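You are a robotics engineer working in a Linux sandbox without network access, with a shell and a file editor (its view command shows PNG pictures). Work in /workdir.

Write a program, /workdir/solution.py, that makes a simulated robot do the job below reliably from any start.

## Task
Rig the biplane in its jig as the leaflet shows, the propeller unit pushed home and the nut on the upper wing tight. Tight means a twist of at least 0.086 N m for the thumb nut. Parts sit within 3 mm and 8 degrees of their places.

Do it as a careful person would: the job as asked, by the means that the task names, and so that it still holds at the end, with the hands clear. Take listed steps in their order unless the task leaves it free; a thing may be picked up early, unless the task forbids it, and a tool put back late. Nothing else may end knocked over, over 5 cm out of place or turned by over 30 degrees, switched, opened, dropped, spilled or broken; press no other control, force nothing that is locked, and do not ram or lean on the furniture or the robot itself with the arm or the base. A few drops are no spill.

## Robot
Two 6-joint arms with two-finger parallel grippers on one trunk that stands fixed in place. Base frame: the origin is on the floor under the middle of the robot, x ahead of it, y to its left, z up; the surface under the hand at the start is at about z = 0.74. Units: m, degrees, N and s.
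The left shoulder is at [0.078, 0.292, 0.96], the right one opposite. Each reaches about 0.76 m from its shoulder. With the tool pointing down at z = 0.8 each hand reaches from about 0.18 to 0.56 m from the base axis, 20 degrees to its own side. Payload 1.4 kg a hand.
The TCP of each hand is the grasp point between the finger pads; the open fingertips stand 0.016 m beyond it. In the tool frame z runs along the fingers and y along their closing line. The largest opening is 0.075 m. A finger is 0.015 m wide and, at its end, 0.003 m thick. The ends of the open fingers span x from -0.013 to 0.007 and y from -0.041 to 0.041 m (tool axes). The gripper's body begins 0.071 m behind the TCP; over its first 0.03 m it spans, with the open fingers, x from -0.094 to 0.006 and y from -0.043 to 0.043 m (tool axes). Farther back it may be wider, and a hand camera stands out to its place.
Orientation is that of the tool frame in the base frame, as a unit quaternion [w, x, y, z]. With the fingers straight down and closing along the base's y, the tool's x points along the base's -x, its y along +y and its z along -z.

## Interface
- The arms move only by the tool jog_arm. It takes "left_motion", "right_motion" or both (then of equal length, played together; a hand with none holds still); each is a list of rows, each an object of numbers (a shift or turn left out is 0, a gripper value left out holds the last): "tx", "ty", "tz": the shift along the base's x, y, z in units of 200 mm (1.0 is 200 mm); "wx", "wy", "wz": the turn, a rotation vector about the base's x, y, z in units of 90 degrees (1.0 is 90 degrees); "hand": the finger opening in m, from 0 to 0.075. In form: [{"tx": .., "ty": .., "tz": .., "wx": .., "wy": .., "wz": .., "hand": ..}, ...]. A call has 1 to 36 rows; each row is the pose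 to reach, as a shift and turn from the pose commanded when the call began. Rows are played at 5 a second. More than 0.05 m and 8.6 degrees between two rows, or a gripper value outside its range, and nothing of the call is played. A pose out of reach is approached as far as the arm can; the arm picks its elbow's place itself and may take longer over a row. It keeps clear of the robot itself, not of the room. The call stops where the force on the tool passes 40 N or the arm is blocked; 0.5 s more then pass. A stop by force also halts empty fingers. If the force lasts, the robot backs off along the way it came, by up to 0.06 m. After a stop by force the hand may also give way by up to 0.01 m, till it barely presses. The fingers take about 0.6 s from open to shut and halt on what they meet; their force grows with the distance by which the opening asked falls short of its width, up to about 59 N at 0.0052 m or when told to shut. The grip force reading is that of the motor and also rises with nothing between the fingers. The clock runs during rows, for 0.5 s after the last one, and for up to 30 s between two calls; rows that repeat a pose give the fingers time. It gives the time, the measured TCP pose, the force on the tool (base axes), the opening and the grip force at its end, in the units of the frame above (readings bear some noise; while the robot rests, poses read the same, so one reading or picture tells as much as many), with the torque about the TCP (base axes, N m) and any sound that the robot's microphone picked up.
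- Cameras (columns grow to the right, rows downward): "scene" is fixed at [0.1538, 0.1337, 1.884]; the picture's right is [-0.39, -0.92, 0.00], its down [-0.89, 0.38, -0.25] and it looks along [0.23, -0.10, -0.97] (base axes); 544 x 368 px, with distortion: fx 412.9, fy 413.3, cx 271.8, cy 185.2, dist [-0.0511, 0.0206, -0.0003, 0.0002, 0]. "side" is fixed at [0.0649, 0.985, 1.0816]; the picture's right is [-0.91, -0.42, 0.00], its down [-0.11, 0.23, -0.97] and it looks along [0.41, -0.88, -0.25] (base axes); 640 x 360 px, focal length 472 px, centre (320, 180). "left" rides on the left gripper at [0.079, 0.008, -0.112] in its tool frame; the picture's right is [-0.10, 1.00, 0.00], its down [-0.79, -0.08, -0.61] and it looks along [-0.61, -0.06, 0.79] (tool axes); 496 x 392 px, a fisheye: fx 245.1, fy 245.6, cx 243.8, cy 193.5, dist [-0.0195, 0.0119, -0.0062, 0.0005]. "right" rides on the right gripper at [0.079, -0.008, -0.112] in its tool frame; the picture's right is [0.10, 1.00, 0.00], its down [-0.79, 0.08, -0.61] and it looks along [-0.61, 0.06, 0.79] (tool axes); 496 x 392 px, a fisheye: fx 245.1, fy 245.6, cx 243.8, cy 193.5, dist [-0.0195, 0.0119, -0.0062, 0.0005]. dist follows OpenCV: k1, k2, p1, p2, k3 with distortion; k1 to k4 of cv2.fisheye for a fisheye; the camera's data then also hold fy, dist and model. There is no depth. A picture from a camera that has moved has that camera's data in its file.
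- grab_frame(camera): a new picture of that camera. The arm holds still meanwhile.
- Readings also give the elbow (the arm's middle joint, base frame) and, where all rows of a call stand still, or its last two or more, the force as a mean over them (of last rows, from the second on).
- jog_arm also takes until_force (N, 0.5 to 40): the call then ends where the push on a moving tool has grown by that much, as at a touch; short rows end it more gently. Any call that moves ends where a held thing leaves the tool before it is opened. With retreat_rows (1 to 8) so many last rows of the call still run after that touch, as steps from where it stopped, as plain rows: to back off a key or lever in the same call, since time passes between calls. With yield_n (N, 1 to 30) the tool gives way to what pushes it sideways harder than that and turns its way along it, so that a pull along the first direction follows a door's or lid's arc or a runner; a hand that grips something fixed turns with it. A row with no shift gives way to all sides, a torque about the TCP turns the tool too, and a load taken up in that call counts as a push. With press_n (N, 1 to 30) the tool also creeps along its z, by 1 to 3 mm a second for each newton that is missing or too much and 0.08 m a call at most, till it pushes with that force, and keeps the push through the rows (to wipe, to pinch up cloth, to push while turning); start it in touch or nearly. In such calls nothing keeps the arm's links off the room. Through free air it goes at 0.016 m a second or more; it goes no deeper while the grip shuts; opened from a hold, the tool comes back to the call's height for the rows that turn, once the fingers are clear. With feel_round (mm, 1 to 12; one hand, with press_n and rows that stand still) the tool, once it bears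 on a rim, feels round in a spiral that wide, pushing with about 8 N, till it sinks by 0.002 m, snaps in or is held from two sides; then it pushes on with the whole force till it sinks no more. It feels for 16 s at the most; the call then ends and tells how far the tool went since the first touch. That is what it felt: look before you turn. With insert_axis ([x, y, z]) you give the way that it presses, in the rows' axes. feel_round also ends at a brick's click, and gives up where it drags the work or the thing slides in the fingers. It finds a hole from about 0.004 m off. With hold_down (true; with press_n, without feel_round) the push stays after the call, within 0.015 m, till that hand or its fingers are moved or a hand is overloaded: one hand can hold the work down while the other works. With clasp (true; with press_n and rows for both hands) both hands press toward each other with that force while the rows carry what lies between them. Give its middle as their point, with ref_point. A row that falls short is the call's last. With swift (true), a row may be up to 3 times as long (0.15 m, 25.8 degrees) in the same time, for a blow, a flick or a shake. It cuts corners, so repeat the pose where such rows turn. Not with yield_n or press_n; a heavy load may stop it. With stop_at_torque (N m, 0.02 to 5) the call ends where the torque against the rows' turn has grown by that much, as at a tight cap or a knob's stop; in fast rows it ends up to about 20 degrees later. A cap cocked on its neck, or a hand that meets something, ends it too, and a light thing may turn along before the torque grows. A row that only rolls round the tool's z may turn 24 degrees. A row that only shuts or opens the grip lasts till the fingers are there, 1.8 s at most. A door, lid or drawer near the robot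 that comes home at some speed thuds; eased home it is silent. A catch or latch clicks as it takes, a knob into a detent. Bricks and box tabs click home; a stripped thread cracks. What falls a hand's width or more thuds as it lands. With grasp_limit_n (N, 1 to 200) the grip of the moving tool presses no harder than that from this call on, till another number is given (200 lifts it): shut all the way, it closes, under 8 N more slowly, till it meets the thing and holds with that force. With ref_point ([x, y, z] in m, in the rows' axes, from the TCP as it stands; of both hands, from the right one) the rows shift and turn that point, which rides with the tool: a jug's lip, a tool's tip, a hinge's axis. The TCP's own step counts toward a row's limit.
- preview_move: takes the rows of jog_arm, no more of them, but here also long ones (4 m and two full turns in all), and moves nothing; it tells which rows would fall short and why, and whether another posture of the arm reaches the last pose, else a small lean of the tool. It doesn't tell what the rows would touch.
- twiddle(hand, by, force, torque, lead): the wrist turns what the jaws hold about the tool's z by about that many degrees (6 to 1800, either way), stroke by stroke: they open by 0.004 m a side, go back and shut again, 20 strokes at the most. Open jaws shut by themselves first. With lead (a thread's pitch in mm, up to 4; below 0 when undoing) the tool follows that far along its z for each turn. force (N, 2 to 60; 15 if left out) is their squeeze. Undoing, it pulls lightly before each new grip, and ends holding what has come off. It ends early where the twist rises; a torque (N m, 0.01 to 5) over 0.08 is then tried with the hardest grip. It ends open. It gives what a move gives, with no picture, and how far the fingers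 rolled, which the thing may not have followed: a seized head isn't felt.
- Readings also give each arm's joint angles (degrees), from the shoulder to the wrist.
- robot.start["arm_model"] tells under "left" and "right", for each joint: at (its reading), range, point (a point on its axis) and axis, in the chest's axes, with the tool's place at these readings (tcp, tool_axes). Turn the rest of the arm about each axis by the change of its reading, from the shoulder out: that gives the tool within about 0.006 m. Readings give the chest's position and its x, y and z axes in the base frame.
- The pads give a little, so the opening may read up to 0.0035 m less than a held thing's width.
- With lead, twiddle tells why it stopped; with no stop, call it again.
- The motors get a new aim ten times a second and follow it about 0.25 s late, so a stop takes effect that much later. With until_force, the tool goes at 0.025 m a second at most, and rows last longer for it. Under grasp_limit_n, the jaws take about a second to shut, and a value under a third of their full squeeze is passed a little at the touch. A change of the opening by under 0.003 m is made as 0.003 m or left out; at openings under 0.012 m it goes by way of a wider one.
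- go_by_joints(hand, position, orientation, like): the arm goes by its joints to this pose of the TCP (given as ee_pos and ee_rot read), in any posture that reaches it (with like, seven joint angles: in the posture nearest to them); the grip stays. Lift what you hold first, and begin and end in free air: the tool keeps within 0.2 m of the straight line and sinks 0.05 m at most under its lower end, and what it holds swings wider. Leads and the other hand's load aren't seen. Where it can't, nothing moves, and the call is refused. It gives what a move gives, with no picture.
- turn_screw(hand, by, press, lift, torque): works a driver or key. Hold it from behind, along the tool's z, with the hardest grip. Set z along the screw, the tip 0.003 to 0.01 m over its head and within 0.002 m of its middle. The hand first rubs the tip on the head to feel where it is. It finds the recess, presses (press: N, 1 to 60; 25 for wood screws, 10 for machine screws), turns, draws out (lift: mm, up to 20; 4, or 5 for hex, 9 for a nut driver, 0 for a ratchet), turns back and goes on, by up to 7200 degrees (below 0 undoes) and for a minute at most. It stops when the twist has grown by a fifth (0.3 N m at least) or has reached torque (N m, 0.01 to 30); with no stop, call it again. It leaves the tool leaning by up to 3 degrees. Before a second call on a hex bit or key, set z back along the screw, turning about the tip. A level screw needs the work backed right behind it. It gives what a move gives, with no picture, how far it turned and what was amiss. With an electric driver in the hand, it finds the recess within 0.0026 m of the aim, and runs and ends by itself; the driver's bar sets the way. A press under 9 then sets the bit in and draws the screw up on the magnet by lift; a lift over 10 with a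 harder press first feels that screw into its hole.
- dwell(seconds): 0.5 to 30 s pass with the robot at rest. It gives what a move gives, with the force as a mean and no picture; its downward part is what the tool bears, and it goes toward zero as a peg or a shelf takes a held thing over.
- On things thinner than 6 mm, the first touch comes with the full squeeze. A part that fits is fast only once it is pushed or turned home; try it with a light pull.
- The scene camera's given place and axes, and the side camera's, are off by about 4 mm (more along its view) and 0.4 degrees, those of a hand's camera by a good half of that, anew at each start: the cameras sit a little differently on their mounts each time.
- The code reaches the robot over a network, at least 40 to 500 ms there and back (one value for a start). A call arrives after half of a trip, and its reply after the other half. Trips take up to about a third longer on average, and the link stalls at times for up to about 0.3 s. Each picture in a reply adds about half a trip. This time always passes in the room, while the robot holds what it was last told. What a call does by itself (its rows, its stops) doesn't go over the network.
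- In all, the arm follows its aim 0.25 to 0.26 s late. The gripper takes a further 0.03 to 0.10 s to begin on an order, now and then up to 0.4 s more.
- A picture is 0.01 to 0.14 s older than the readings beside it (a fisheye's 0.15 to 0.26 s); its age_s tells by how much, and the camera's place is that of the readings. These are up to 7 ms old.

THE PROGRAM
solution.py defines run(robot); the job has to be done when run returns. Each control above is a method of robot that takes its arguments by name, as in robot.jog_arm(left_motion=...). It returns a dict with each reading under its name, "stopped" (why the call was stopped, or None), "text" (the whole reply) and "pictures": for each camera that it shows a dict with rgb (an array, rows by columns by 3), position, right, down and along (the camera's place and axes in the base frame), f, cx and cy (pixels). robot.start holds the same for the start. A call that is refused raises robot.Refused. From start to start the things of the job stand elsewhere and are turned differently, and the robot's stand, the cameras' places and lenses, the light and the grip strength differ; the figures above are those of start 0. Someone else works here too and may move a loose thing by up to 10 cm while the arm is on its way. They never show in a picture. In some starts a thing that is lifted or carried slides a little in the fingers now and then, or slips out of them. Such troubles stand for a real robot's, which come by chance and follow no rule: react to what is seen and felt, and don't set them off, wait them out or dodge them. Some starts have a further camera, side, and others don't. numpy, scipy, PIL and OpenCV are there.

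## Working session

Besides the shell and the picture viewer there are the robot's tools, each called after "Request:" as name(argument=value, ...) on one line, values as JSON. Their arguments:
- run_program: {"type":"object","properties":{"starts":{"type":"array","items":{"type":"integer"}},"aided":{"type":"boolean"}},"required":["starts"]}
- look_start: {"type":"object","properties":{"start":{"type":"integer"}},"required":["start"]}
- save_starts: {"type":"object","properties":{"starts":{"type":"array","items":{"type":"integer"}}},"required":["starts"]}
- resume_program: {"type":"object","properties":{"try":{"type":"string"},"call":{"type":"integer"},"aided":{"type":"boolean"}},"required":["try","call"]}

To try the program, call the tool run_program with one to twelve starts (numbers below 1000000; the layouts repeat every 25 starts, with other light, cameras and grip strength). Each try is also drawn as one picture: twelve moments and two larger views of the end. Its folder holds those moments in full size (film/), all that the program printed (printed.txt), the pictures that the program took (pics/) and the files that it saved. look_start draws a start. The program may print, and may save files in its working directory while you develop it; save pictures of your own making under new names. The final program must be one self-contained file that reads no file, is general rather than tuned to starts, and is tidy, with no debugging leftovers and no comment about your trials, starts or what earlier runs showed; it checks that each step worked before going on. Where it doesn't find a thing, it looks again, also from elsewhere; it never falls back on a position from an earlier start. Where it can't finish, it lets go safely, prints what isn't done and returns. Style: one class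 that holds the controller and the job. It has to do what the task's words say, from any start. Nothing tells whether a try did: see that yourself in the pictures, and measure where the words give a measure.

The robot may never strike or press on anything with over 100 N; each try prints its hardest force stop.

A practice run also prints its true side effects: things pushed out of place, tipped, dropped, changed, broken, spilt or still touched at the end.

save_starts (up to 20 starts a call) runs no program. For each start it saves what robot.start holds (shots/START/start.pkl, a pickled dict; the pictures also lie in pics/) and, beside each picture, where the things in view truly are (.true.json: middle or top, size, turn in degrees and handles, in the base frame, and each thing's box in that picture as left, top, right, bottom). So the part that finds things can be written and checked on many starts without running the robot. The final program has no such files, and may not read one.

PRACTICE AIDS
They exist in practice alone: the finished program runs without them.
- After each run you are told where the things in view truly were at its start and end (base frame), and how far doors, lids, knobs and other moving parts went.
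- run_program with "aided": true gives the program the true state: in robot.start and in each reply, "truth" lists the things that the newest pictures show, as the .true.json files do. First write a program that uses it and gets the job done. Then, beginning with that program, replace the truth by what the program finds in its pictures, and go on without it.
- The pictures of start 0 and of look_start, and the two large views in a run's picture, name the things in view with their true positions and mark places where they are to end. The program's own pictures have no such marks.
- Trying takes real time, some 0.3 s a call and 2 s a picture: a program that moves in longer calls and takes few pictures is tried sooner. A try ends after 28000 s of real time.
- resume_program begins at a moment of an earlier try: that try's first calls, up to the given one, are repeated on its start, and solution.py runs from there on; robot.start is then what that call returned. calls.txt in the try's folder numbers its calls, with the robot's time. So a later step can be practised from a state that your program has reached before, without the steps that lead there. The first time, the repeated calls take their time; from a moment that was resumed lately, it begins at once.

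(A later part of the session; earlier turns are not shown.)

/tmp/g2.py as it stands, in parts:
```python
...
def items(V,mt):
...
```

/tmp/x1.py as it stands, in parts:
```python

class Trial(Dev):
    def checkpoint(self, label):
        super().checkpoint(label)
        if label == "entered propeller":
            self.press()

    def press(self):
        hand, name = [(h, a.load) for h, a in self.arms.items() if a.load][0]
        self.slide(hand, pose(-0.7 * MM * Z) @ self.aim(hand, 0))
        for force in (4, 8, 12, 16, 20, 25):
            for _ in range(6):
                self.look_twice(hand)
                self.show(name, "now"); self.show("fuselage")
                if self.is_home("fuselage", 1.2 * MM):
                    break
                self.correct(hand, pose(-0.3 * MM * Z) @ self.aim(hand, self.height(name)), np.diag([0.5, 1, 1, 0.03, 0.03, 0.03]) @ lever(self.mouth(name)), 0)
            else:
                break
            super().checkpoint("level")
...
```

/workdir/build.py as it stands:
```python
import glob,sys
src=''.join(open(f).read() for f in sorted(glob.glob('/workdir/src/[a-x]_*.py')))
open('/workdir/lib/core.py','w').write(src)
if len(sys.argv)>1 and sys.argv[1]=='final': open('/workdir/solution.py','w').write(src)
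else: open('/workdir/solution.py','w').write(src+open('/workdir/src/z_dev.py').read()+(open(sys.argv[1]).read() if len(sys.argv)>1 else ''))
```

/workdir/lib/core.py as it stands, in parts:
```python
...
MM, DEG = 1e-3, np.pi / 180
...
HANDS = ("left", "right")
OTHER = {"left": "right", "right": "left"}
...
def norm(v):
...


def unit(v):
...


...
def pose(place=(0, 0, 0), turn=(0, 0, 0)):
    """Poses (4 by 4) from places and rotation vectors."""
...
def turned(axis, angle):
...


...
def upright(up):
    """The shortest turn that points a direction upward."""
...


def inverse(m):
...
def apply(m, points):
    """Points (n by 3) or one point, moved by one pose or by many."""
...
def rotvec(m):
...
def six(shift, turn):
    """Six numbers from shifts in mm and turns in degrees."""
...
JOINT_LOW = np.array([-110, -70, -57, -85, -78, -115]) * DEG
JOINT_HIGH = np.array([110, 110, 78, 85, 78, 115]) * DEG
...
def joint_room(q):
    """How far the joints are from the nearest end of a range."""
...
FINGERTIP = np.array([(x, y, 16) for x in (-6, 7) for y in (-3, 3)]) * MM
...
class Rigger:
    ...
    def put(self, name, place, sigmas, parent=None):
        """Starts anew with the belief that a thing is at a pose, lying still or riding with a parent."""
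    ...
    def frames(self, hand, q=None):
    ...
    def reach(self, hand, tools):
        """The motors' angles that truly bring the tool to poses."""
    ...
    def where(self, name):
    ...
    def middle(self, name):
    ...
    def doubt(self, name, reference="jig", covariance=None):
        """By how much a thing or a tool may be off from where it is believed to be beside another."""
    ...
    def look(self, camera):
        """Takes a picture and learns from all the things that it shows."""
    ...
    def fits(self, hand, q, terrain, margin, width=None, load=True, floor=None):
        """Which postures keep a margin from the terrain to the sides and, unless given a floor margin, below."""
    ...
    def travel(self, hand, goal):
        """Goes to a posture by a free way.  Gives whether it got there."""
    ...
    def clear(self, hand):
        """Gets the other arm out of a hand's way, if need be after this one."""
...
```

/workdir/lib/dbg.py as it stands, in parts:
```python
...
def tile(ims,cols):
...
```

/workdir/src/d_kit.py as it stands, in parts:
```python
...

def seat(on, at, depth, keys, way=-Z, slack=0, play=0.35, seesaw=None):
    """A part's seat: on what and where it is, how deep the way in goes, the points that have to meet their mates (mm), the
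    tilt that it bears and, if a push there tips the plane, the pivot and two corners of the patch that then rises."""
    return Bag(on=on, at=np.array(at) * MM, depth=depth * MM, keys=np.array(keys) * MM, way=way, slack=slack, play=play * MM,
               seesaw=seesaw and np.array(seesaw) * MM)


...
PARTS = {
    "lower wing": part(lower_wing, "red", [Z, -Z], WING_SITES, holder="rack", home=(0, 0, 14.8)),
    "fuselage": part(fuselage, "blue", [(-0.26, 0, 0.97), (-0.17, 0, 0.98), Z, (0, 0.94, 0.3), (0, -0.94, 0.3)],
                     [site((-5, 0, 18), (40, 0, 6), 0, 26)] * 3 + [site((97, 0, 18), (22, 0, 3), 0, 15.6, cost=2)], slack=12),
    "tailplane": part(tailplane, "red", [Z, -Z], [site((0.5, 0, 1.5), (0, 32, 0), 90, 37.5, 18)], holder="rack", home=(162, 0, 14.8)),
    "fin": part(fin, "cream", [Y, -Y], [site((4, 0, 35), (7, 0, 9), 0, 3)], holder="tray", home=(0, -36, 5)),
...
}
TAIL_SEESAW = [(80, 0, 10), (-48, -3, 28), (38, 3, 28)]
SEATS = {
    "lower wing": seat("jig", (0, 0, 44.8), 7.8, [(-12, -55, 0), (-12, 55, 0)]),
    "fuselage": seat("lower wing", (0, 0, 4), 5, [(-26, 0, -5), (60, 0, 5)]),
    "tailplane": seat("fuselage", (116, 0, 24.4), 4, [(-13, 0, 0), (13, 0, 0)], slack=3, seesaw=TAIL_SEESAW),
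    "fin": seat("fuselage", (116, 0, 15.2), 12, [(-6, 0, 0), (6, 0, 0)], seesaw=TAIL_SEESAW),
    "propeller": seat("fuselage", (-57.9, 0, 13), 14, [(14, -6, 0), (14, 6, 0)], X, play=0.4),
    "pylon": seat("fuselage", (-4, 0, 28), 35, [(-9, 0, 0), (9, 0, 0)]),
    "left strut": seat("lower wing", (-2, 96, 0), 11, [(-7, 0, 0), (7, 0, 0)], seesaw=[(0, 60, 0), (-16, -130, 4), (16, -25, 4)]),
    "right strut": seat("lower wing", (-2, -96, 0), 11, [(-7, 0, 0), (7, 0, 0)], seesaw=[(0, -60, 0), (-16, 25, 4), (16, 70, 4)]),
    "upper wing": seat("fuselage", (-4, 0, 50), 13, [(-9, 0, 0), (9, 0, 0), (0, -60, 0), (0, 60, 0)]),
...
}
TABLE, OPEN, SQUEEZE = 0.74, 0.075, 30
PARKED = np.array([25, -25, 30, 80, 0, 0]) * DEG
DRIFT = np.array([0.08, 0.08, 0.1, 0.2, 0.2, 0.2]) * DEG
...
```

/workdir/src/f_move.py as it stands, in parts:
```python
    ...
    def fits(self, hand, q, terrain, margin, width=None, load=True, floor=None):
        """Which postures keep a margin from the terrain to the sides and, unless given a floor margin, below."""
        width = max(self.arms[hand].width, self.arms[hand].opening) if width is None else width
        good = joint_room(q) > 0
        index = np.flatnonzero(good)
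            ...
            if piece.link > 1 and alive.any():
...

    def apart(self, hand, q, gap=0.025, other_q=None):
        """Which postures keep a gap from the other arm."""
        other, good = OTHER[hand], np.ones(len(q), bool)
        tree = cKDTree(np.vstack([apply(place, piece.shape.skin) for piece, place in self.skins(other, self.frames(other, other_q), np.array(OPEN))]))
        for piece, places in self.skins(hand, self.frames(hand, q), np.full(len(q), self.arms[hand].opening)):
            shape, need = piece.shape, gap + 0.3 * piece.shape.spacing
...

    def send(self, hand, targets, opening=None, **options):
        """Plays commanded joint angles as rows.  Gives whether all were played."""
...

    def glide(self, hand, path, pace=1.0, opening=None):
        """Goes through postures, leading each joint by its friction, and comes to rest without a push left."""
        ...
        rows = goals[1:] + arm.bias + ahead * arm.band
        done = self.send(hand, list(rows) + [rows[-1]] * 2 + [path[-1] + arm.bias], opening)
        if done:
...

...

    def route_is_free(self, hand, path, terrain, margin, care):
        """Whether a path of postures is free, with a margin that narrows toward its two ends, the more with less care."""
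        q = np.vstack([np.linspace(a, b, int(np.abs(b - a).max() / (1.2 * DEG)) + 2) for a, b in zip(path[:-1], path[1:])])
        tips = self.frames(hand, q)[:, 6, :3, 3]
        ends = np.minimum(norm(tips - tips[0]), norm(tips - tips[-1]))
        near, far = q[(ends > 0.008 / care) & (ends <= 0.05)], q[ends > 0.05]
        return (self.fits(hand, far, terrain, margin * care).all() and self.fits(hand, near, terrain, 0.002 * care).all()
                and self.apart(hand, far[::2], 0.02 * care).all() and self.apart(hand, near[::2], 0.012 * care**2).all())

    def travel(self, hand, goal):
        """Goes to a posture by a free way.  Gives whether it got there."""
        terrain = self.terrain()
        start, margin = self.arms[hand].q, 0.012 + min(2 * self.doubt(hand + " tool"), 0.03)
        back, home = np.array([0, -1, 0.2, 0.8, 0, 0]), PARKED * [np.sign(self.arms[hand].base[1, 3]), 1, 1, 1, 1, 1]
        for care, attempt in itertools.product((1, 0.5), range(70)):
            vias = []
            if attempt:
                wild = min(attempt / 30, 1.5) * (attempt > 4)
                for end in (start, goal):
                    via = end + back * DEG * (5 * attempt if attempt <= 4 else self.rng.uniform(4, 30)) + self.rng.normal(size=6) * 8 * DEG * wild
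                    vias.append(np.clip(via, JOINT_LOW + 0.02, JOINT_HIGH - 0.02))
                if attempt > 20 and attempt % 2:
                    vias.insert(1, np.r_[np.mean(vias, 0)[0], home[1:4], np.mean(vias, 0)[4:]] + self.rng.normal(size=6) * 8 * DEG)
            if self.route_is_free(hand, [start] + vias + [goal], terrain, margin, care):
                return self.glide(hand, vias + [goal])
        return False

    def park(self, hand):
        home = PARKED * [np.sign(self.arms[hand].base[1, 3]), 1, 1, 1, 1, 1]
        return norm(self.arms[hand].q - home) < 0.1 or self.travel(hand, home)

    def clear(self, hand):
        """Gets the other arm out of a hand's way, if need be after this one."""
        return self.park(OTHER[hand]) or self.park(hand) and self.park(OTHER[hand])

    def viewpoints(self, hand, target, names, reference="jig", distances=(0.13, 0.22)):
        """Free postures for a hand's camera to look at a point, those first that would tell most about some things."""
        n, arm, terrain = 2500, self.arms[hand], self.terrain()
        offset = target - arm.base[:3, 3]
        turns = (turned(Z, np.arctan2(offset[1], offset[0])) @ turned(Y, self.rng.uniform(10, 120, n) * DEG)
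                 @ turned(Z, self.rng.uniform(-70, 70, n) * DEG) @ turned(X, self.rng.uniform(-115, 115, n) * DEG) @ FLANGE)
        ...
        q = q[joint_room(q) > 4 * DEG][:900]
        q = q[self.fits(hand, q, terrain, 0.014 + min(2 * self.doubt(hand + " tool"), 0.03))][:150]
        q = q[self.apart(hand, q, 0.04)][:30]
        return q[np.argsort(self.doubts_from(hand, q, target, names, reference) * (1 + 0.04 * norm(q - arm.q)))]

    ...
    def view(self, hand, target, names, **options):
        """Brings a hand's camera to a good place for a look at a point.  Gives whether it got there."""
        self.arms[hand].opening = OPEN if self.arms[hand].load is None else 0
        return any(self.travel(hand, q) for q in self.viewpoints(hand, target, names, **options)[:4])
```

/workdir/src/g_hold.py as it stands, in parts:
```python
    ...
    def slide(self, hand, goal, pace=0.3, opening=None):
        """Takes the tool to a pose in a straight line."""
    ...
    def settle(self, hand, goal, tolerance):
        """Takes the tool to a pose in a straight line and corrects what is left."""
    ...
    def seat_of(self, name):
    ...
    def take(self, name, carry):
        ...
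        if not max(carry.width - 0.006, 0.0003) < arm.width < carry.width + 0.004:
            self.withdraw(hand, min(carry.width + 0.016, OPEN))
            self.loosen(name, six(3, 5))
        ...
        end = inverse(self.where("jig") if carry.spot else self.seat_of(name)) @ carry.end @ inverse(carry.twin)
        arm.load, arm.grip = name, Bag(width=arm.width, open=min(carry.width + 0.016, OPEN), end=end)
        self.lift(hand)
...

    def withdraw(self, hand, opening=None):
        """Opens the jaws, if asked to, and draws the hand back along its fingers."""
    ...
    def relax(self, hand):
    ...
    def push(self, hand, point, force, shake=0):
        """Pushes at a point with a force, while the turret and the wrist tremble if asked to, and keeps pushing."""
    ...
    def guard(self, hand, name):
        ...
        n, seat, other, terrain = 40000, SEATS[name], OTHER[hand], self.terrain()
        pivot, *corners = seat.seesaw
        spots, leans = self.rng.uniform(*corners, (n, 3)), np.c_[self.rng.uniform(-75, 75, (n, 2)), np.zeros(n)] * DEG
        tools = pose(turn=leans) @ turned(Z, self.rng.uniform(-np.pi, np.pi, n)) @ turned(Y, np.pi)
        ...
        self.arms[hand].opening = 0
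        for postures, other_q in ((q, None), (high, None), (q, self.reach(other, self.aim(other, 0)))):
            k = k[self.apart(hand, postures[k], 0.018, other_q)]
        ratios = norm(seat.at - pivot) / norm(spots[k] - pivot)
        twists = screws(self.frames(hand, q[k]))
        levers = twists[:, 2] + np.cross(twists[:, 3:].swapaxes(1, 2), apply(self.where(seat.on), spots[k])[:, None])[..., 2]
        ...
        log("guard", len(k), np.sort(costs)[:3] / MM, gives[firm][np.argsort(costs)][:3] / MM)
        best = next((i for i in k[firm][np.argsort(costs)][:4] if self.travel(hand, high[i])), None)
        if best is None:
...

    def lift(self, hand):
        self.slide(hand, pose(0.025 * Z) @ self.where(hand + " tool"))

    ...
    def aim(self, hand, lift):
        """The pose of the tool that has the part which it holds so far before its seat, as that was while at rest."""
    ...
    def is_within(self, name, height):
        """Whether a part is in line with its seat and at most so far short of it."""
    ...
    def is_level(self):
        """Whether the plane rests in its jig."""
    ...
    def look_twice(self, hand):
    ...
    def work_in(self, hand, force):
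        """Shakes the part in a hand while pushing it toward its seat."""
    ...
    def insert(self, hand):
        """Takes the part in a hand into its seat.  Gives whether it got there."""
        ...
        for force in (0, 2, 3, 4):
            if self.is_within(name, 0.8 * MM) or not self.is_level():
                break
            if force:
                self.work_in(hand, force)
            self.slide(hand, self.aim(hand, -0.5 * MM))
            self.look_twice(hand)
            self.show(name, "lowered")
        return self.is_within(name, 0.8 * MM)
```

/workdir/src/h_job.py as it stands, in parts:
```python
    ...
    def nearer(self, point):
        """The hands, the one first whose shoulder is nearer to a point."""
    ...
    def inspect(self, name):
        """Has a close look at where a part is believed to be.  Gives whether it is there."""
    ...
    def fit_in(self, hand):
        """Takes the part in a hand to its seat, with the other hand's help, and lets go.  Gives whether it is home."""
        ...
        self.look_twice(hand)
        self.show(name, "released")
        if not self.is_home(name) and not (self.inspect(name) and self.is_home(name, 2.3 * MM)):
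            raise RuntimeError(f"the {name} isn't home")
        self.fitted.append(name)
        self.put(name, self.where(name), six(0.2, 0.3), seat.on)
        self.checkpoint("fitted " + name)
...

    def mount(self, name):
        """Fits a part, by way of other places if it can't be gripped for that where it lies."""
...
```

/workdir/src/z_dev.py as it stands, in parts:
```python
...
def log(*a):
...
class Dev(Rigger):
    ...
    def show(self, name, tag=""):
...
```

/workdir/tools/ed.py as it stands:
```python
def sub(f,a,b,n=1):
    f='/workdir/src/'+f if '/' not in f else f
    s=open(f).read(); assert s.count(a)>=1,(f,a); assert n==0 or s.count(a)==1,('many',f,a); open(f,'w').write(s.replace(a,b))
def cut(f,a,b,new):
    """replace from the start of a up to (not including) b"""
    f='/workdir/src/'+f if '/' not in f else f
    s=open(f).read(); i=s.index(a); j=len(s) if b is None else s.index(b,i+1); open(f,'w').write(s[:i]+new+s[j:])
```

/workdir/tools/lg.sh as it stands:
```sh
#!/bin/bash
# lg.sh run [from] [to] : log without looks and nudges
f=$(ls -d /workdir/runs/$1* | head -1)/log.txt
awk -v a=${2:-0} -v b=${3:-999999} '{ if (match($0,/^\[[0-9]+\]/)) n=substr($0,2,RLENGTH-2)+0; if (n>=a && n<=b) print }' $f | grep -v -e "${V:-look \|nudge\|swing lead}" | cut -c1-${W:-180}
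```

```bash
cd /workdir
python3 - <<'EOF'
import sys; sys.path.insert(0,'tools')
from ed import *
sub('src/d_kit.py','''def seat(on, at, depth, keys, way=-Z, slack=0, play=0.35, seesaw=None):
    """A part's seat: on what and where it is, how deep the way in goes, the points that have to meet their mates (mm), the
    tilt that it bears and, if a push there tips the plane, the pivot and two corners of the patch that then rises."""
    return Bag(on=on, at=np.array(at) * MM, depth=depth * MM, keys=np.array(keys) * MM, way=way, slack=slack, play=play * MM,
               seesaw=seesaw and np.array(seesaw) * MM)''','''def seat(on, at, depth, keys, way=-Z, slack=0, play=0.35, rest=0.8, seesaw=None):
    """A part's seat: on what and where it is, how deep the way in goes, the points that have to meet their mates, the tilt
    that it bears, how well they have to be lined up, how far short of home it may be let go (mm) and, if a push there tips
    the plane, the pivot and two corners of the patch that then rises."""
    return Bag(on=on, at=np.array(at) * MM, depth=depth * MM, keys=np.array(keys) * MM, way=way, slack=slack, play=play * MM,
               rest=rest * MM, seesaw=seesaw and np.array(seesaw) * MM)''')
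sub('src/d_kit.py','X, play=0.4),','X, play=0.4, rest=3.5),')
sub('src/d_kit.py','TABLE, OPEN, SQUEEZE = 0.74, 0.075, 30','TABLE, OPEN, SQUEEZE = 0.74, 0.075, 30\nSPINNER = -34 * MM * X')
sub('src/g_hold.py','''            if self.is_within(name, 0.8 * MM) or not self.is_level():
                break
            if force:
                self.work_in(hand, force)
            self.slide(hand, self.aim(hand, -0.5 * MM))
            self.look_twice(hand)
            self.show(name, "lowered")
        return self.is_within(name, 0.8 * MM)''','''            if self.is_within(name, seat.rest):
                break
            if force and self.is_level():
                self.work_in(hand, force)
            self.slide(hand, pose(-0.7 * MM * Z) @ self.aim(hand, 0))
            self.look_twice(hand)
            self.show(name, "lowered")
        return self.is_within(name, seat.rest)''')
sub('src/g_hold.py','''    def lift(self, hand):
''','''    def press(self, name, spot, force):
        """Pushes a part home with shut fingertips on a spot of it.  Gives whether they could get there."""
        n, terrain, way = 4000, self.terrain(), SEATS[name].way
        leans = np.c_[self.rng.uniform(-35, 35, (n, 2)), np.zeros(n)] * DEG
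        tools = pose(spot) @ inverse(upright(way)) @ pose(turn=leans) @ turned(Z, self.rng.uniform(-np.pi, np.pi, n)) @ pose(-FINGERTIP.mean(0))
        for hand in self.nearer(self.middle(name)):
            q, near, far = (self.reach(hand, self.where(name) @ pose(-back * way) @ tools) for back in (0, 0.008, 0.025))
            k = np.flatnonzero(np.minimum(joint_room(q), joint_room(far)) > 8 * DEG)
            k = k[self.fits(hand, near[k], terrain, 2 * MM, 0) & self.fits(hand, far[k], terrain, 8 * MM, 0)]
            k = k[np.argsort(norm(leans[k]))][:3]
            self.arms[hand].opening = 0
            best = next((i for i in k if self.clear(hand) and self.travel(hand, far[i])), None)
            if best is None:
                continue
            log("press", hand, leans[best] / DEG, q[best] / DEG)
            for back in (0.012, 0.003):
                self.look(hand)
                self.settle(hand, self.where(name) @ pose(-back * way) @ tools[best], 0.4 * MM + 0.15 * back)
            self.slide(hand, self.seat_of(name) @ pose(1 * MM * way) @ tools[best])
            self.push(hand, apply(self.where(name), spot), force * self.seat_of(name)[:3, :3] @ unit(way - 0.1 * Z))
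            self.relax(hand)
            self.slide(hand, self.seat_of(name) @ pose(-0.025 * way) @ tools[best])
            self.put(name, self.seat_of(name), six(1.5, 2))
            return True
        return False

    def lift(self, hand):
''')
sub('src/h_job.py','''        self.show(name, "released")
''','''        self.show(name, "released")
        if name == "propeller" and self.is_within(name, 6 * MM) and self.press(name, SPINNER, 15):
            self.inspect(name)
            self.show(name, "pressed")
''')
open('/tmp/x1.py','w').write('''

class Trial(Dev):
    def trial(self, resumed):
        for hand in HANDS:
            if self.arms[hand].load:
                self.fit_in(hand)
        for name in PARTS:
            if name not in self.fitted and name != "nut":
                self.mount(name)
''')
EOF
python3 build.py /tmp/x1.py; echo "027_start9 269" > resume.txt
```

```text
(no output)
```

Request:
resume_program(try="027_start9", call=269)

```text
start 9: the program ran to its end; ended at 961 s after 235 calls; force stops 0; side effects: biplane upper is still touched; picture: runs/033_start9/film.png
truly, at the start (base frame, m): lower wing middle [0.395, 0.27, 0.76], turned -90.0 degrees; upper wing middle [0.477, 0.27, 0.757], turned -90.0 degrees; tailplane middle [0.557, 0.27, 0.756], turned -90.0 degrees; fuselage middle [0.547, 0.071, 0.775], turned -98.0 degrees; wing strut middle [0.537, -0.364, 0.775], turned -90.0 degrees; wing strut middle [0.537, -0.4, 0.775], turned -90.0 degrees; wing pylon middle [0.615, -0.305, 0.751], turned -146.0 degrees; tail fin middle [0.542, -0.436, 0.77], turned -90.0 degrees; propeller unit middle [0.411, -0.4, 0.771], turned -90.0 degrees; thumb nut middle [0.56, -0.174, 0.746], turned 9.0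 degrees; mailing box lid flap middle [0.3, -0.581, 0.741], turned to 0.0 degrees (shut 90.0, open 0.0); mailing box left lid wing middle [0.191, -0.671, 0.741], turned to 0.0 degrees (shut 90.0, open 0.0); mailing box lid middle [0.3, -0.673, 0.741], turned to 0.0 degrees (shut 90.0, open 0.0); mailing box right lid wing middle [0.409, -0.671, 0.741], turned to 0.0 degrees (shut 90.0, open 0.0); mailing box left back ear middle [0.181, -0.771, 0.741], turned to 0.0 degrees (shut 90.0, open 0.0); mailing box back wall middle [0.3, -0.77, 0.741], turned to -0.0 degrees (shut 90.0, open 0.0)
truly, at the end (base frame, m): lower wing middle [0.484, -0.028, 0.792], turned -71.0 degrees; upper wing middle [0.462, -0.036, 0.861], turned -90.0 degrees; tailplane middle [0.596, 0.012, 0.793], turned -71.0 degrees; fuselage middle [0.522, -0.014, 0.796], turned -70.0 degrees; wing strut middle [0.502, 0.016, 0.777], turned -163.0 degrees; wing strut middle [0.519, -0.12, 0.809], turned -71.0 degrees; wing pylon middle [0.488, -0.029, 0.829], turned -70.0 degrees; tail fin middle [0.603, 0.013, 0.805], turned -71.0 degrees; propeller unit middle [0.423, -0.051, 0.814], turned -70.0 degrees; thumb nut middle [0.56, -0.174, 0.746], turned 9.0 degrees; biplane leaflet middle [0.722, -0.015, 0.885], turned -90.0 degrees
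truly, parts that move: mailing box lid flap turns from 90 (shut) to 0 (open) degrees: 0 at the start, 0 to 0 on the way, 0 at the end; mailing box left lid wing turns from 90 (shut) to 0 (open) degrees: 0 at the start, 0 to 0 on the way, 0 at the end; mailing box lid turns from 90 (shut) to 0 (open) degrees: 0 at the start, 0 to 0 on the way, 0 at the end; mailing box right lid wing turns from 90 (shut) to 0 (open) degrees: 0 at the start, 0 to 0 on the way, 0 at the end; mailing box left back ear turns from 90 (shut) to 0 (open) degrees: 0 at the start, 0 to 0 on the way, 0 at the end; mailing box back wall turns from 90 (shut) to 0 (open) degrees: -0 at the start, -0 to -0 on the way, -0 at the end; mailing box right back ear turns from 90 (shut) to 0 (open) degrees: 0 at the start, 0 to 0 on the way, 0 at the end
fit_in
    raise RuntimeError(f"the {name} didn't go in")
RuntimeError: the upper wing didn't go in
```

```bash
cd /workdir; V='look \|nudge\|swing lead\|refit\|miss\|edging' tools/lg.sh 033 | cut -c1-140 | head -70
```

```text
[272] MARK ready propeller clock 552.8
[294]     swung gaps [-13.53   1.31  -0.13 -13.43   1.31   0.16] rot [ 1.38 -0.63 -0.5 ] doubt 0.64
[298]     shaken gaps [-5.03  0.02 -0.77 -5.11  0.02 -0.59] rot [ 0.85 -4.27  0.39] doubt 0.60
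[298] MARK entered propeller clock 579.9
[301]     lowered gaps [-1.33  0.3  -0.54 -1.52  0.3  -0.52] rot [ 0.11 -0.3   0.88] doubt 0.56
[301] MARK inserted propeller clock 583.2
[305]     released gaps [-1.93  0.42 -1.35 -2.03  0.42 -1.3 ] rot [ 0.29 -3.4   0.45] doubt 0.74
[307] press right [24.4  23.74  0.  ] [ 61.01  46.49  10.65  28.09 -69.38  48.44]
[309] settle right True [ 1.33 -0.72  0.38 -0.09 -0.21  0.  ] in 1
[314] settle right True [-0.28  0.13  0.24  0.03  0.03  0.1 ] in 4
[320]     pressed gaps [-1.09 -0.27 -0.88 -1.23 -0.27 -0.81] rot [ 0.38 -2.65  0.7 ] doubt 1.17
[320] MARK fitted propeller clock 623.8
[322] plan pylon right  0.8 lean 36 36 at [ 0.04  0.   15.33] 3.6s
[326] settle right True [ 0.74 -0.88 -1.35 -1.42  0.29  0.11] in 2
[333] settle right False [ 0.95 -0.21 -0.64 -1.52 -0.15 -0.01] in 6
[337] take pylon True width 11.2 force 25.4 off plan [ 0.33 -1.03  0.26 -1.92 -1.42 -0.17]
[337] MARK taken pylon clock 655.8
[341] MARK ready pylon clock 671.7
[356]     swung gaps [-0.69 -0.76 29.67 -0.69 -0.97 29.32] rot [ 0.12  1.1  -0.66] doubt 0.37
[356] MARK entered pylon clock 683.6
[359]     lowered gaps [0.05 0.05 0.28 0.05 0.04 0.24] rot [-0.57  0.15 -0.01] doubt 0.35
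[359] MARK inserted pylon clock 687.4
[363]     released gaps [ 0.17  0.16  0.05  0.17  0.23 -0.03] rot [-0.08  0.23  0.23] doubt 0.49
[363] MARK fitted pylon clock 691.9
[367] plan left strut right  0.3 lean 26 26 at [ 0.25  0.   42.02] 4.5s
[370] settle right True [-1.29 -0.07 -0.15 -0.14  0.43  0.09] in 1
[374] settle right True [-0.94  0.13  0.57 -0.2   0.16 -0.01] in 3
[378] take left strut True width 2.4 force 28.1 off plan [-0.98 -0.26  0.72 -0.18  0.49  0.19]
[378] MARK taken left strut clock 729.1
[383] guard 0 [] []
[383] MARK ready left strut clock 741.8
[405]     swung gaps [ 0.22 -0.45  9.4   0.22 -0.42  9.35] rot [3.73 0.19 0.13] doubt 0.74
[409]     shaken gaps [ 0.13 -0.51  0.2   0.13 -0.36  0.1 ] rot [-0.41  0.4   0.63] doubt 0.73
[409] MARK entered left strut clock 774.0
[409] MARK inserted left strut clock 774.0
[413]     released gaps [ 0.84 -0.63 -0.33  0.84 -0.45 -0.3 ] rot [-1.33 -0.16  0.73] doubt 1.25
[413] MARK fitted left strut clock 779.0
[416] plan right strut right  0.1 lean 10 10 at [ 0.02  0.   40.98] 4.5s
[421] settle right True [-0.54  0.13  0.97 -0.32  0.62  0.04] in 3
[426] settle right True [ 0.74  0.11 -0.81 -0.19  0.17  0.17] in 4
[430] take right strut True width 2.4 force 29.0 off plan [ 1.16 -0.21 -0.52 -0.18 -0.36  0.05]
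[430] MARK taken right strut clock 815.5
[432] travel left False [-71.17  55.01  -5.    -4.48  40.25  73.51] 2.1s
[435] guard 328 [0.98 0.98 0.98] [1.56 2.04 2.24]
[438] settle left True [-1.81  1.04 -2.03  0.19  0.29 -0.01] in 1
[442] settle left True [-0.6   0.4  -0.84  0.19 -0.24  0.05] in 3
[442] guarding at [-9.56 69.76  4.  ] lean [ -0.47 -29.85   0.  ] [ 0.6  -0.4   0.84 -0.19  0.24 -0.05]
[442] MARK ready right strut clock 850.3
[463]     swung gaps [-0.63 -0.56  2.93 -0.63 -0.49  2.78] rot [-0.54  0.62  0.27] doubt 0.65
[463] MARK entered right strut clock 871.3
[466]     lowered gaps [-0.44 -0.54  0.25 -0.44 -0.43  0.2 ] rot [-0.43  0.18  0.47] doubt 0.65
[466] MARK inserted right strut clock 874.6
[471]     released gaps [ 0.13 -0.47 -0.26  0.13 -0.39 -0.22] rot [-0.15 -0.17  0.31] doubt 0.70
[471] MARK fitted right strut clock 881.6
[474] plan upper wing left  0.4 lean 3 3 at [ 0.  61.3  2. ] 4.2s
[477] settle left True [-1.28  0.02 -0.9  -0.01  0.28  0.12] in 1
[480] settle left True [-0.85 -0.04  0.78 -0.2   0.36  0.21] in 2
[484] take upper wing True width 51.2 force 26.4 off plan [-0.54 -0.45  0.54 -0.18  0.89  0.09]
[484] MARK taken upper wing clock 914.2
[487] MARK ready upper wing clock 930.6
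[504] Traceback (most recent call last):
  File "solution.py", line 2091, in run
    r.work() if not hasattr(r, "trial") else r.trial(resumed)
                                             ~~~~~~~^^^^^^^^^
  File "solution.py", line 2105, in trial
    self.mount(name)
    ~~~~~~~~~~^^^^^^
  File "solution.py", line 1915, in mount
    if self.fit_in(hand):
       ~~~~~~~~~~~^^^^^^
```

```bash
cd /workdir && V='XXX' tools/lg.sh 033 480 492 | cut -c1-170 | head -30; ls runs/033*/snaps | tail -18 | tr '\n' ' '; grep -E "^(48[0-9]|49[0-2]) " runs/033*/calls.txt | tr '\n' ';'; python3 tools/sn.py 033 2 1 486 488 489 491
```

```text
[480]       nudge [-0.21  0.    0.   -0.29  0.42 -0.24] got [-0.14  0.01 -0.   -0.49  0.21 -0.08]
[480] settle left True [-0.85 -0.04  0.78 -0.2   0.36  0.21] in 2
[481] look left q 0.85 UW 96/0.86
[484] look left q 0.86 UW 83/0.86
[484] take upper wing True width 51.2 force 26.4 off plan [-0.54 -0.45  0.54 -0.18  0.89  0.09]
[484] MARK taken upper wing clock 914.2
[486] refit lower wing 0.13 -> 0.53 [-2.3   1.15 -0.21 -2.06  0.15  6.37]
[486] refit upper wing 0.52 -> 0.73 [-0.08  0.12 -2.02  2.02 -0.03 -0.04]
[486] look left q 0.20 jig 55/0.30 LW 17/0.53 tai 24/0.05 fin 22/0.13 fus 29/0.02 pro 26/0.02 UW 74/0.73
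[487] MARK ready upper wing clock 930.6
[488] look left q 0.53 jig 47/0.43 LW 20/0.57 tai 22/0.08 fin 25/0.20 UW 79/0.78 fus 33/0.03 pro 21/0.16
[489] refit fin 0.31 -> 0.43 [ 0.31  1.43 -4.19  2.74  2.37  0.74]
[489] look right q 0.62 jig 59/0.52 LW 62/0.10 tai 8/0.22 fin 7/0.43 LS 11/0.07 RS 22/0.11 UW 87/0.72 fus 67/0.06 pro 36/0.09 pyl 9/0.13
[491] look left q 0.55 jig 59/0.50 LW 18/0.53 tai 27/0.07 fin 19/0.16 UW 77/0.79 fus 36/0.06 pro 18/0.07
[492] look right q 0.63 jig 57/0.57 LW 65/0.10 tai 9/0.15 fin 7/0.35 LS 9/0.10 RS 21/0.11 UW 80/0.73 fus 70/0.05 pro 38/0.09 pyl 5/0.11
0474.pkl 0476.pkl 0478.pkl 0481.pkl 0484.pkl 0486.pkl 0488.pkl 0489.pkl 0491.pkl 0492.pkl 0494.pkl 0495.pkl 0497.pkl 0498.pkl 0500.pkl 0501.pkl 0503.pkl 0504.pkl 480 909.0 s jog_arm;481 909.1 s grab_frame;482 912.0 s jog_arm;483 914.2 s jog_arm;484 914.3 s grab_frame;485 920.3 s jog_arm;486 920.4 s grab_frame;487 930.6 s jog_arm;488 930.7 s grab_frame;489 932.4 s grab_frame;490 937.2 s jog_arm;491 937.3 s grab_frame;492 939.0 s grab_frame;
```

View /workdir/v/a.png

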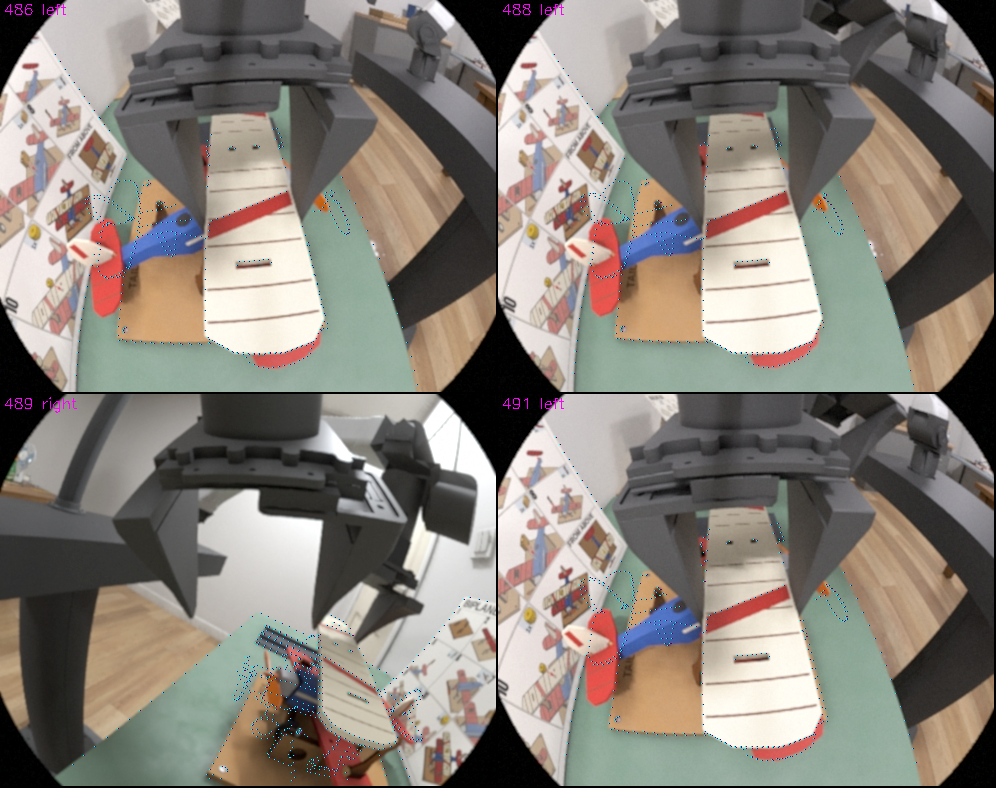

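```bash
cd /workdir && V='nudge' tools/lg.sh 033 466 478 | cut -c1-170 | head -30; grep -E "^(46[6-9]|47[0-9]) " runs/033*/calls.txt | tr '\n' ';'; ls runs/033*/film | tr '\n' ' '; python3 tools/sn.py 033 2 1 470! 471! 474! 476!
```

```text
[466] look left q 0.60 jig 115/0.69 LW 133/0.55 LS 17/0.52 UW 57/0.69 fus 117/0.51 pro 110/0.48 pyl 18/0.58 RS 6/0.60
[466]     lowered gaps [-0.44 -0.54  0.25 -0.44 -0.43  0.2 ] rot [-0.43  0.18  0.47] doubt 0.65
[466] MARK inserted right strut clock 874.6
[470] look right q 0.67 jig 97/0.66 LW 107/0.52 UW 8/0.62 fus 131/0.59 pro 77/0.65 pyl 28/0.55 nut 27/0.68 RS 21/0.42
[471] look left q 0.63 jig 108/0.68 LW 135/0.59 LS 21/0.52 RS 25/0.53 UW 57/0.71 fus 125/0.52 pro 90/0.55 pyl 27/0.62 nut 9/0.63
[471]     released gaps [ 0.13 -0.47 -0.26  0.13 -0.39 -0.22] rot [-0.15 -0.17  0.31] doubt 0.70
[471] MARK fitted right strut clock 881.6
[474] look left q 0.59 jig 73/0.53 LW 40/0.08 tai 14/0.03 fin 9/0.14 UW 131/0.82 fus 11/0.03
[474] plan upper wing left  0.4 lean 3 3 at [ 0.  61.3  2. ] 4.2s
[476] look left q 0.86 UW 93/0.87
[477] settle left True [-1.28  0.02 -0.9  -0.01  0.28  0.12] in 1
[478] look left q 0.85 UW 94/0.86
466 875.5 s grab_frame;467 877.2 s jog_arm;468 879.4 s jog_arm;469 881.6 s jog_arm;470 881.7 s grab_frame;471 882.3 s grab_frame;472 887.4 s jog_arm;473 892.5 s jog_arm;474 892.5 s grab_frame;475 903.5 s jog_arm;476 903.6 s grab_frame;477 905.6 s jog_arm;478 905.7 s grab_frame;479 908.0 s jog_arm;00_539s.png 01_568s.png 02_601s.png 03_639s.png 04_673s.png 05_708s.png 06_747s.png 07_792s.png 08_842s.png 09_887s.png 10_937s.png 11_961s.png 
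```

View /workdir/v/a.png

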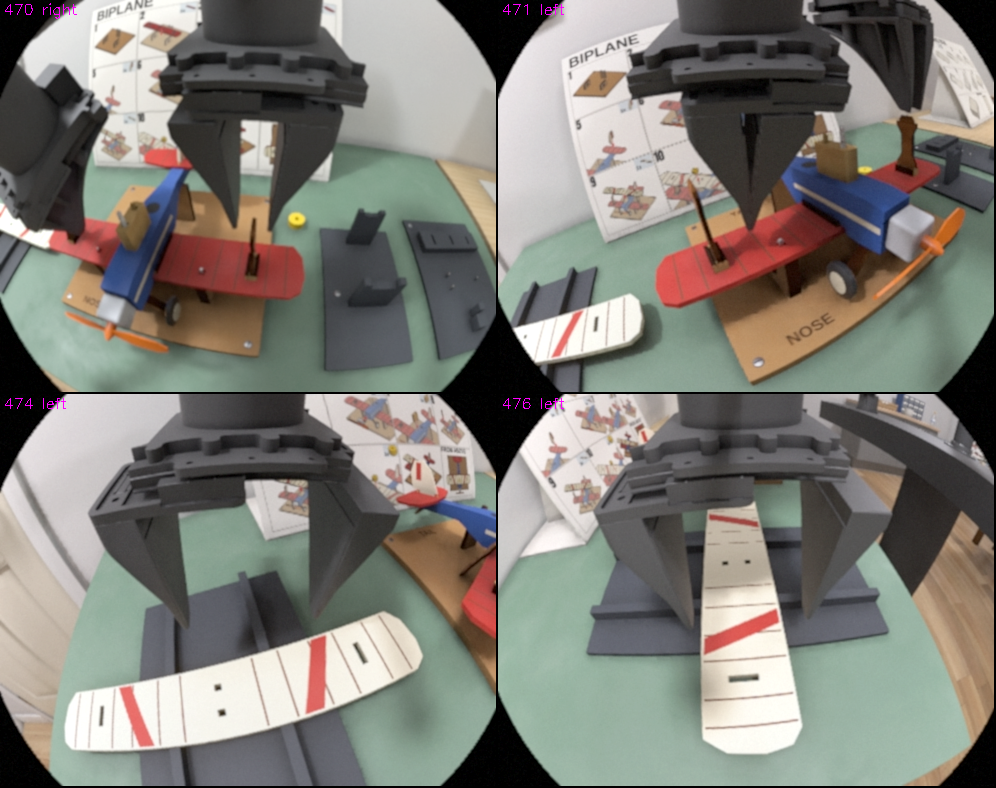

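```bash
cd /workdir && grep -n "def height_map" -A48 src/c_vision.py; grep -n "opening" src/g_hold.py src/h_job.py | cut -c1-170
```

```text
206:def height_map(bodies):
207-    """The highest point over each square millimetre of the room."""
208-    heights = np.zeros(MAP_CELLS, np.float32)
209-    for shape, place in bodies:
210-        normals = shape.normals @ place[:3, :3].T
211-        offsets = shape.offsets + normals @ place[:3, 3]
212-        for solid in shape.solids:
213-            if solid.flat:
214-                continue
215-            points = apply(place, solid.points)
216-            cells = (points[:, :2] - MAP_ORIGIN) / MM
217-            low, high = np.clip([np.floor(cells.min(0)), np.ceil(cells.max(0)) + 1], 0, MAP_CELLS).astype(int)
218-            if (high <= low).any():
219-                continue
220-            x, y = (np.float32(MAP_ORIGIN[k] + MM * np.arange(low[k], high[k])) for k in (0, 1))
221-            top = np.full(high - low, points[:, 2].max(), np.float32)
222-            for normal, offset in zip(normals[solid.faces], offsets[solid.faces]):
223-                if 0.15 < normal[2] < 0.99999:
224-                    top = np.minimum(top, (offset - normal[0] * x[:, None] - normal[1] * y) / normal[2])
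225-            inside = np.zeros(high - low, np.uint8)
226-            cv2.fillConvexPoly(inside, cv2.convexHull(np.rint(16 * (cells - low)[:, ::-1]).astype(np.int32)), 1, shift=4)
227-            patch = heights[low[0]:high[0], low[1]:high[1]]
228-            patch[:] = np.maximum(patch, top * inside)
229-    return {0: (heights, 1)}
230-
231-
232-def height_at(terrain, points, radius=0.0):
233-    """The highest point within about a radius of each of the points."""
234-    radius = int(round(1.25**np.round(np.log(radius / MM) / np.log(1.25)))) if radius >= 0.5 * MM else 0
235-    if radius not in terrain:
236-        heights, cell = terrain[0]
237-        while cell * 6 <= radius and cell < 16:
238-            heights, cell = np.maximum(heights[::2], heights[1::2]), cell * 2
239-            heights = np.maximum(heights[:, ::2], heights[:, 1::2])
240-        size = 2 * int(round(radius / cell)) + 1
241-        terrain[radius] = cv2.dilate(heights, cv2.getStructuringElement(cv2.MORPH_ELLIPSE, (size, size))), cell
242-    heights, cell = terrain[radius]
243-    i, j = (np.clip(((points[..., k] - MAP_ORIGIN[k]) / MM + 0.5).astype(int) // cell, 0, heights.shape[k] - 1) for k in (0, 1))
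244-    return heights[i, j]
245-
246-
src/g_hold.py:4:    def slide(self, hand, goal, pace=0.3, opening=None):
src/g_hold.py:10:        return self.glide(hand, np.clip(path, JOINT_LOW, JOINT_HIGH), pace, opening)
src/g_hold.py:187:        arm.opening = min(carry.width + 0.016, OPEN)
src/g_hold.py:210:    def withdraw(self, hand, opening=None):
src/g_hold.py:212:        if opening:
src/g_hold.py:213:            self.send(hand, [self.arms[hand].q + self.arms[hand].bias] * 3, opening)
src/g_hold.py:277:        self.arms[hand].opening = 0
src/g_hold.py:306:            self.arms[hand].opening = 0
```

```bash
cd /workdir && python3 - <<'EOF'
import sys; sys.path.insert(0,'tools')
from ed import *
f='src/f_move.py'
sub(f,'''    def apart(self, hand, q, gap=0.025, other_q=None):
        """Which postures keep a gap from the other arm."""
        other, good = OTHER[hand], np.ones(len(q), bool)
        tree = cKDTree(np.vstack([apply(place, piece.shape.skin) for piece, place in self.skins(other, self.frames(other, other_q), np.array(OPEN))]))
        for piece, places in self.skins(hand, self.frames(hand, q), np.full(len(q), self.arms[hand].opening)):''','''    def apart(self, hand, q, gap=0.025, other_q=None, width=None):
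        """Which postures keep a gap from the other arm."""
        other, good = OTHER[hand], np.ones(len(q), bool)
        skins = self.skins(other, self.frames(other, other_q), np.array(self.arms[other].width))
        tree = cKDTree(np.vstack([apply(place, piece.shape.skin) for piece, place in skins]))
        for piece, places in self.skins(hand, self.frames(hand, q), np.full(len(q), self.arms[hand].width if width is None else width)):''')
sub(f,'''        width = max(self.arms[hand].width, self.arms[hand].opening) if width is None else width
''','''        width = self.arms[hand].width if width is None else width
''')
cut(f,'    def route_is_free','    def park','''    def route_is_free(self, hand, path, terrain, margin, care):
        """Whether a path of postures is free, with a margin that narrows toward its two ends, the more with less care."""
        q = np.vstack([np.linspace(a, b, int(np.abs(b - a).max() / (1.2 * DEG)) + 2) for a, b in zip(path[:-1], path[1:])])
        tools = self.frames(hand, q)[:, 6]
        ends = np.min([norm(tools[:, :3, 3] - end[:3, 3]) + 0.05 * norm(rotvec(tools @ inverse(end))) for end in tools[[0, -1]]], 0)
        zones = np.digitize(ends, (0.008 / care, 0.022, 0.036, 0.052))
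        margins = {4: (margin, 0.02), 3: (0.008, 0.016), 2: (0.005, 0.012), 1: (0.002, 0.012 * care)}
        return (all(self.fits(hand, q[zones == zone], terrain, side * care).all() for zone, (side, _) in margins.items())
                and all(self.apart(hand, q[zones == zone][::2], gap * care).all() for zone, (_, gap) in margins.items()))

    def set_jaws(self, hand, opening):
        """Opens or shuts empty jaws, after drawing back to where they have room.  Gives whether that could be done."""
        arm, tool, terrain = self.arms[hand], self.where(hand + " tool"), self.terrain()
        if abs(opening - arm.opening) < 1 * MM:
            return True
        widths = np.linspace(arm.width, opening, 8)
        for up, back in ((0, 0), (0.02, 0.01), (0, 0.04), (0.05, 0.02), (0.03, 0.08), (0.1, 0.03)):
            q = np.tile(self.reach(hand, pose(up * Z) @ tool @ pose(-back * Z)), (8, 1))
            if self.fits(hand, q, terrain, 6 * MM, widths).all() and self.apart(hand, q, 0.012, width=widths).all():
                if up + back == 0 or self.travel(hand, q[0]):
                    return self.send(hand, [arm.command] * 3, opening)
        return self.park(hand) and self.send(hand, [arm.command] * 3, opening)

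    def travel(self, hand, goal, opening=None):
        """Goes to a posture by a free way, with the jaws set first if an opening is given.  Gives whether it got there."""
        if opening is not None and not self.set_jaws(hand, opening):
            return False
        terrain = self.terrain()
        start, margin = self.arms[hand].q, 0.012 + min(2 * self.doubt(hand + " tool"), 0.03)
        back, home = np.array([0, -1, 0.2, 0.8, 0, 0]), PARKED * [np.sign(self.arms[hand].base[1, 3]), 1, 1, 1, 1, 1]
        for care, attempt in itertools.product((1, 0.5), range(70)):
            vias = []
            if attempt:
                wild = min(attempt / 30, 1.5) * (attempt > 4)
                for end in (start, goal):
                    via = end + back * DEG * (5 * attempt if attempt <= 4 else self.rng.uniform(4, 30)) + self.rng.normal(size=6) * 8 * DEG * wild
                    vias.append(np.clip(via, JOINT_LOW + 0.02, JOINT_HIGH - 0.02))
                if attempt > 20 and attempt % 2:
                    vias.insert(1, np.r_[np.mean(vias, 0)[0], home[1:4], np.mean(vias, 0)[4:]] + self.rng.normal(size=6) * 8 * DEG)
            if self.route_is_free(hand, [start] + vias + [goal], terrain, margin, care):
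                return self.glide(hand, vias + [goal])
        return False

''')
sub(f,'''        q = q[self.fits(hand, q, terrain, 0.014 + min(2 * self.doubt(hand + " tool"), 0.03))][:150]
        q = q[self.apart(hand, q, 0.04)][:30]''','''        q = q[self.fits(hand, q, terrain, 0.014 + min(2 * self.doubt(hand + " tool"), 0.03))][:150]
        q = q[self.apart(hand, q, 0.04)][:30]''')
sub(f,'''        self.arms[hand].opening = OPEN if self.arms[hand].load is None else 0
''','''        if self.arms[hand].load is None:
            self.set_jaws(hand, OPEN)
''')
g='src/g_hold.py'
sub(g,'''    def slide(self, hand, goal, pace=0.3, opening=None):''','''    def slide(self, hand, goal, pace=0.3):''')
sub(g,'JOINT_LOW, JOINT_HIGH), pace, opening)','JOINT_LOW, JOINT_HIGH), pace)')
sub(f,'def glide(self, hand, path, pace=1.0, opening=None):','def glide(self, hand, path, pace=1.0):')
sub(f,'[path[-1] + arm.bias], opening)','[path[-1] + arm.bias])')
sub(g,'''        arm.opening = min(carry.width + 0.016, OPEN)
        if not self.travel(hand, self.reach(hand, self.where(name) @ grip @ pose(-0.03 * Z))):''','''        opening = min(carry.width + 0.016, OPEN)
        if not self.travel(hand, self.reach(hand, self.where(name) @ grip @ pose(-0.03 * Z)), opening):''')
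sub(g,'self.withdraw(hand, min(carry.width + 0.016, OPEN))','self.withdraw(hand, opening)')
sub(g,'open=min(carry.width + 0.016, OPEN), end=end)','open=opening, end=end)')
sub(g,'''        self.arms[hand].opening = 0
        for postures, other_q in ((q, None), (high, None), (q, self.reach(other, self.aim(other, 0)))):
            k = k[self.apart(hand, postures[k], 0.018, other_q)]''','''        for postures, other_q in ((q, None), (high, None), (q, self.reach(other, self.aim(other, 0)))):
            k = k[self.apart(hand, postures[k], 0.018, other_q, 0)]''')
sub(g,'if self.travel(hand, high[i])), None)','if self.travel(hand, high[i], 0)), None)')
sub(g,'''            self.arms[hand].opening = 0
            best = next((i for i in k if self.clear(hand) and self.travel(hand, far[i])), None)''','''            best = next((i for i in k if self.clear(hand) and self.travel(hand, far[i], 0)), None)''')
sub(g,'''        pivot, *corners = seat.seesaw
        spots, leans = self.rng.uniform(*corners, (n, 3)),''','''        pivot, patches = seat.seesaw[0], self.rng.choice(seat.seesaw[1:].reshape(-1, 2, 3), n)
        spots, leans = self.rng.uniform(patches[:, 0], patches[:, 1]),''')
sub(g,'''        ratios = norm(seat.at - pivot) / norm(spots[k] - pivot)
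''','''        outward = unit((seat.at - pivot) * (X + Y))
        ratios = (seat.at - pivot) @ outward / ((pivot - spots[k]) @ outward)
''')
d='src/d_kit.py'
sub(d,'the plane, the pivot and two corners of the patch that then rises."""','the plane, the pivot and two corners of each patch that then rises."""')
sub(d,'TAIL_SEESAW = [(80, 0, 10), (-48, -3, 28), (38, 3, 28)]','TAIL_SEESAW = [(80, 0, 10), (-48, -3, 28), (38, 3, 28)]\nDECKS = [(-42, -6, 32), (-30, 6, 32), (26, -6, 32), (38, 6, 32)]')
sub(d,'seesaw=[(0, 60, 0), (-16, -130, 4), (16, -25, 4)])','seesaw=[(-2, 60, 0), (-16, -130, 4), (16, -25, 4)] + DECKS)')
sub(d,'seesaw=[(0, -60, 0), (-16, 25, 4), (16, 70, 4)])','seesaw=[(-2, -60, 0), (-16, 25, 4), (16, 70, 4)] + DECKS)')
EOF
python3 build.py /tmp/x1.py; echo "033_start9 471" > resume.txt
```

```text
(no output)
```

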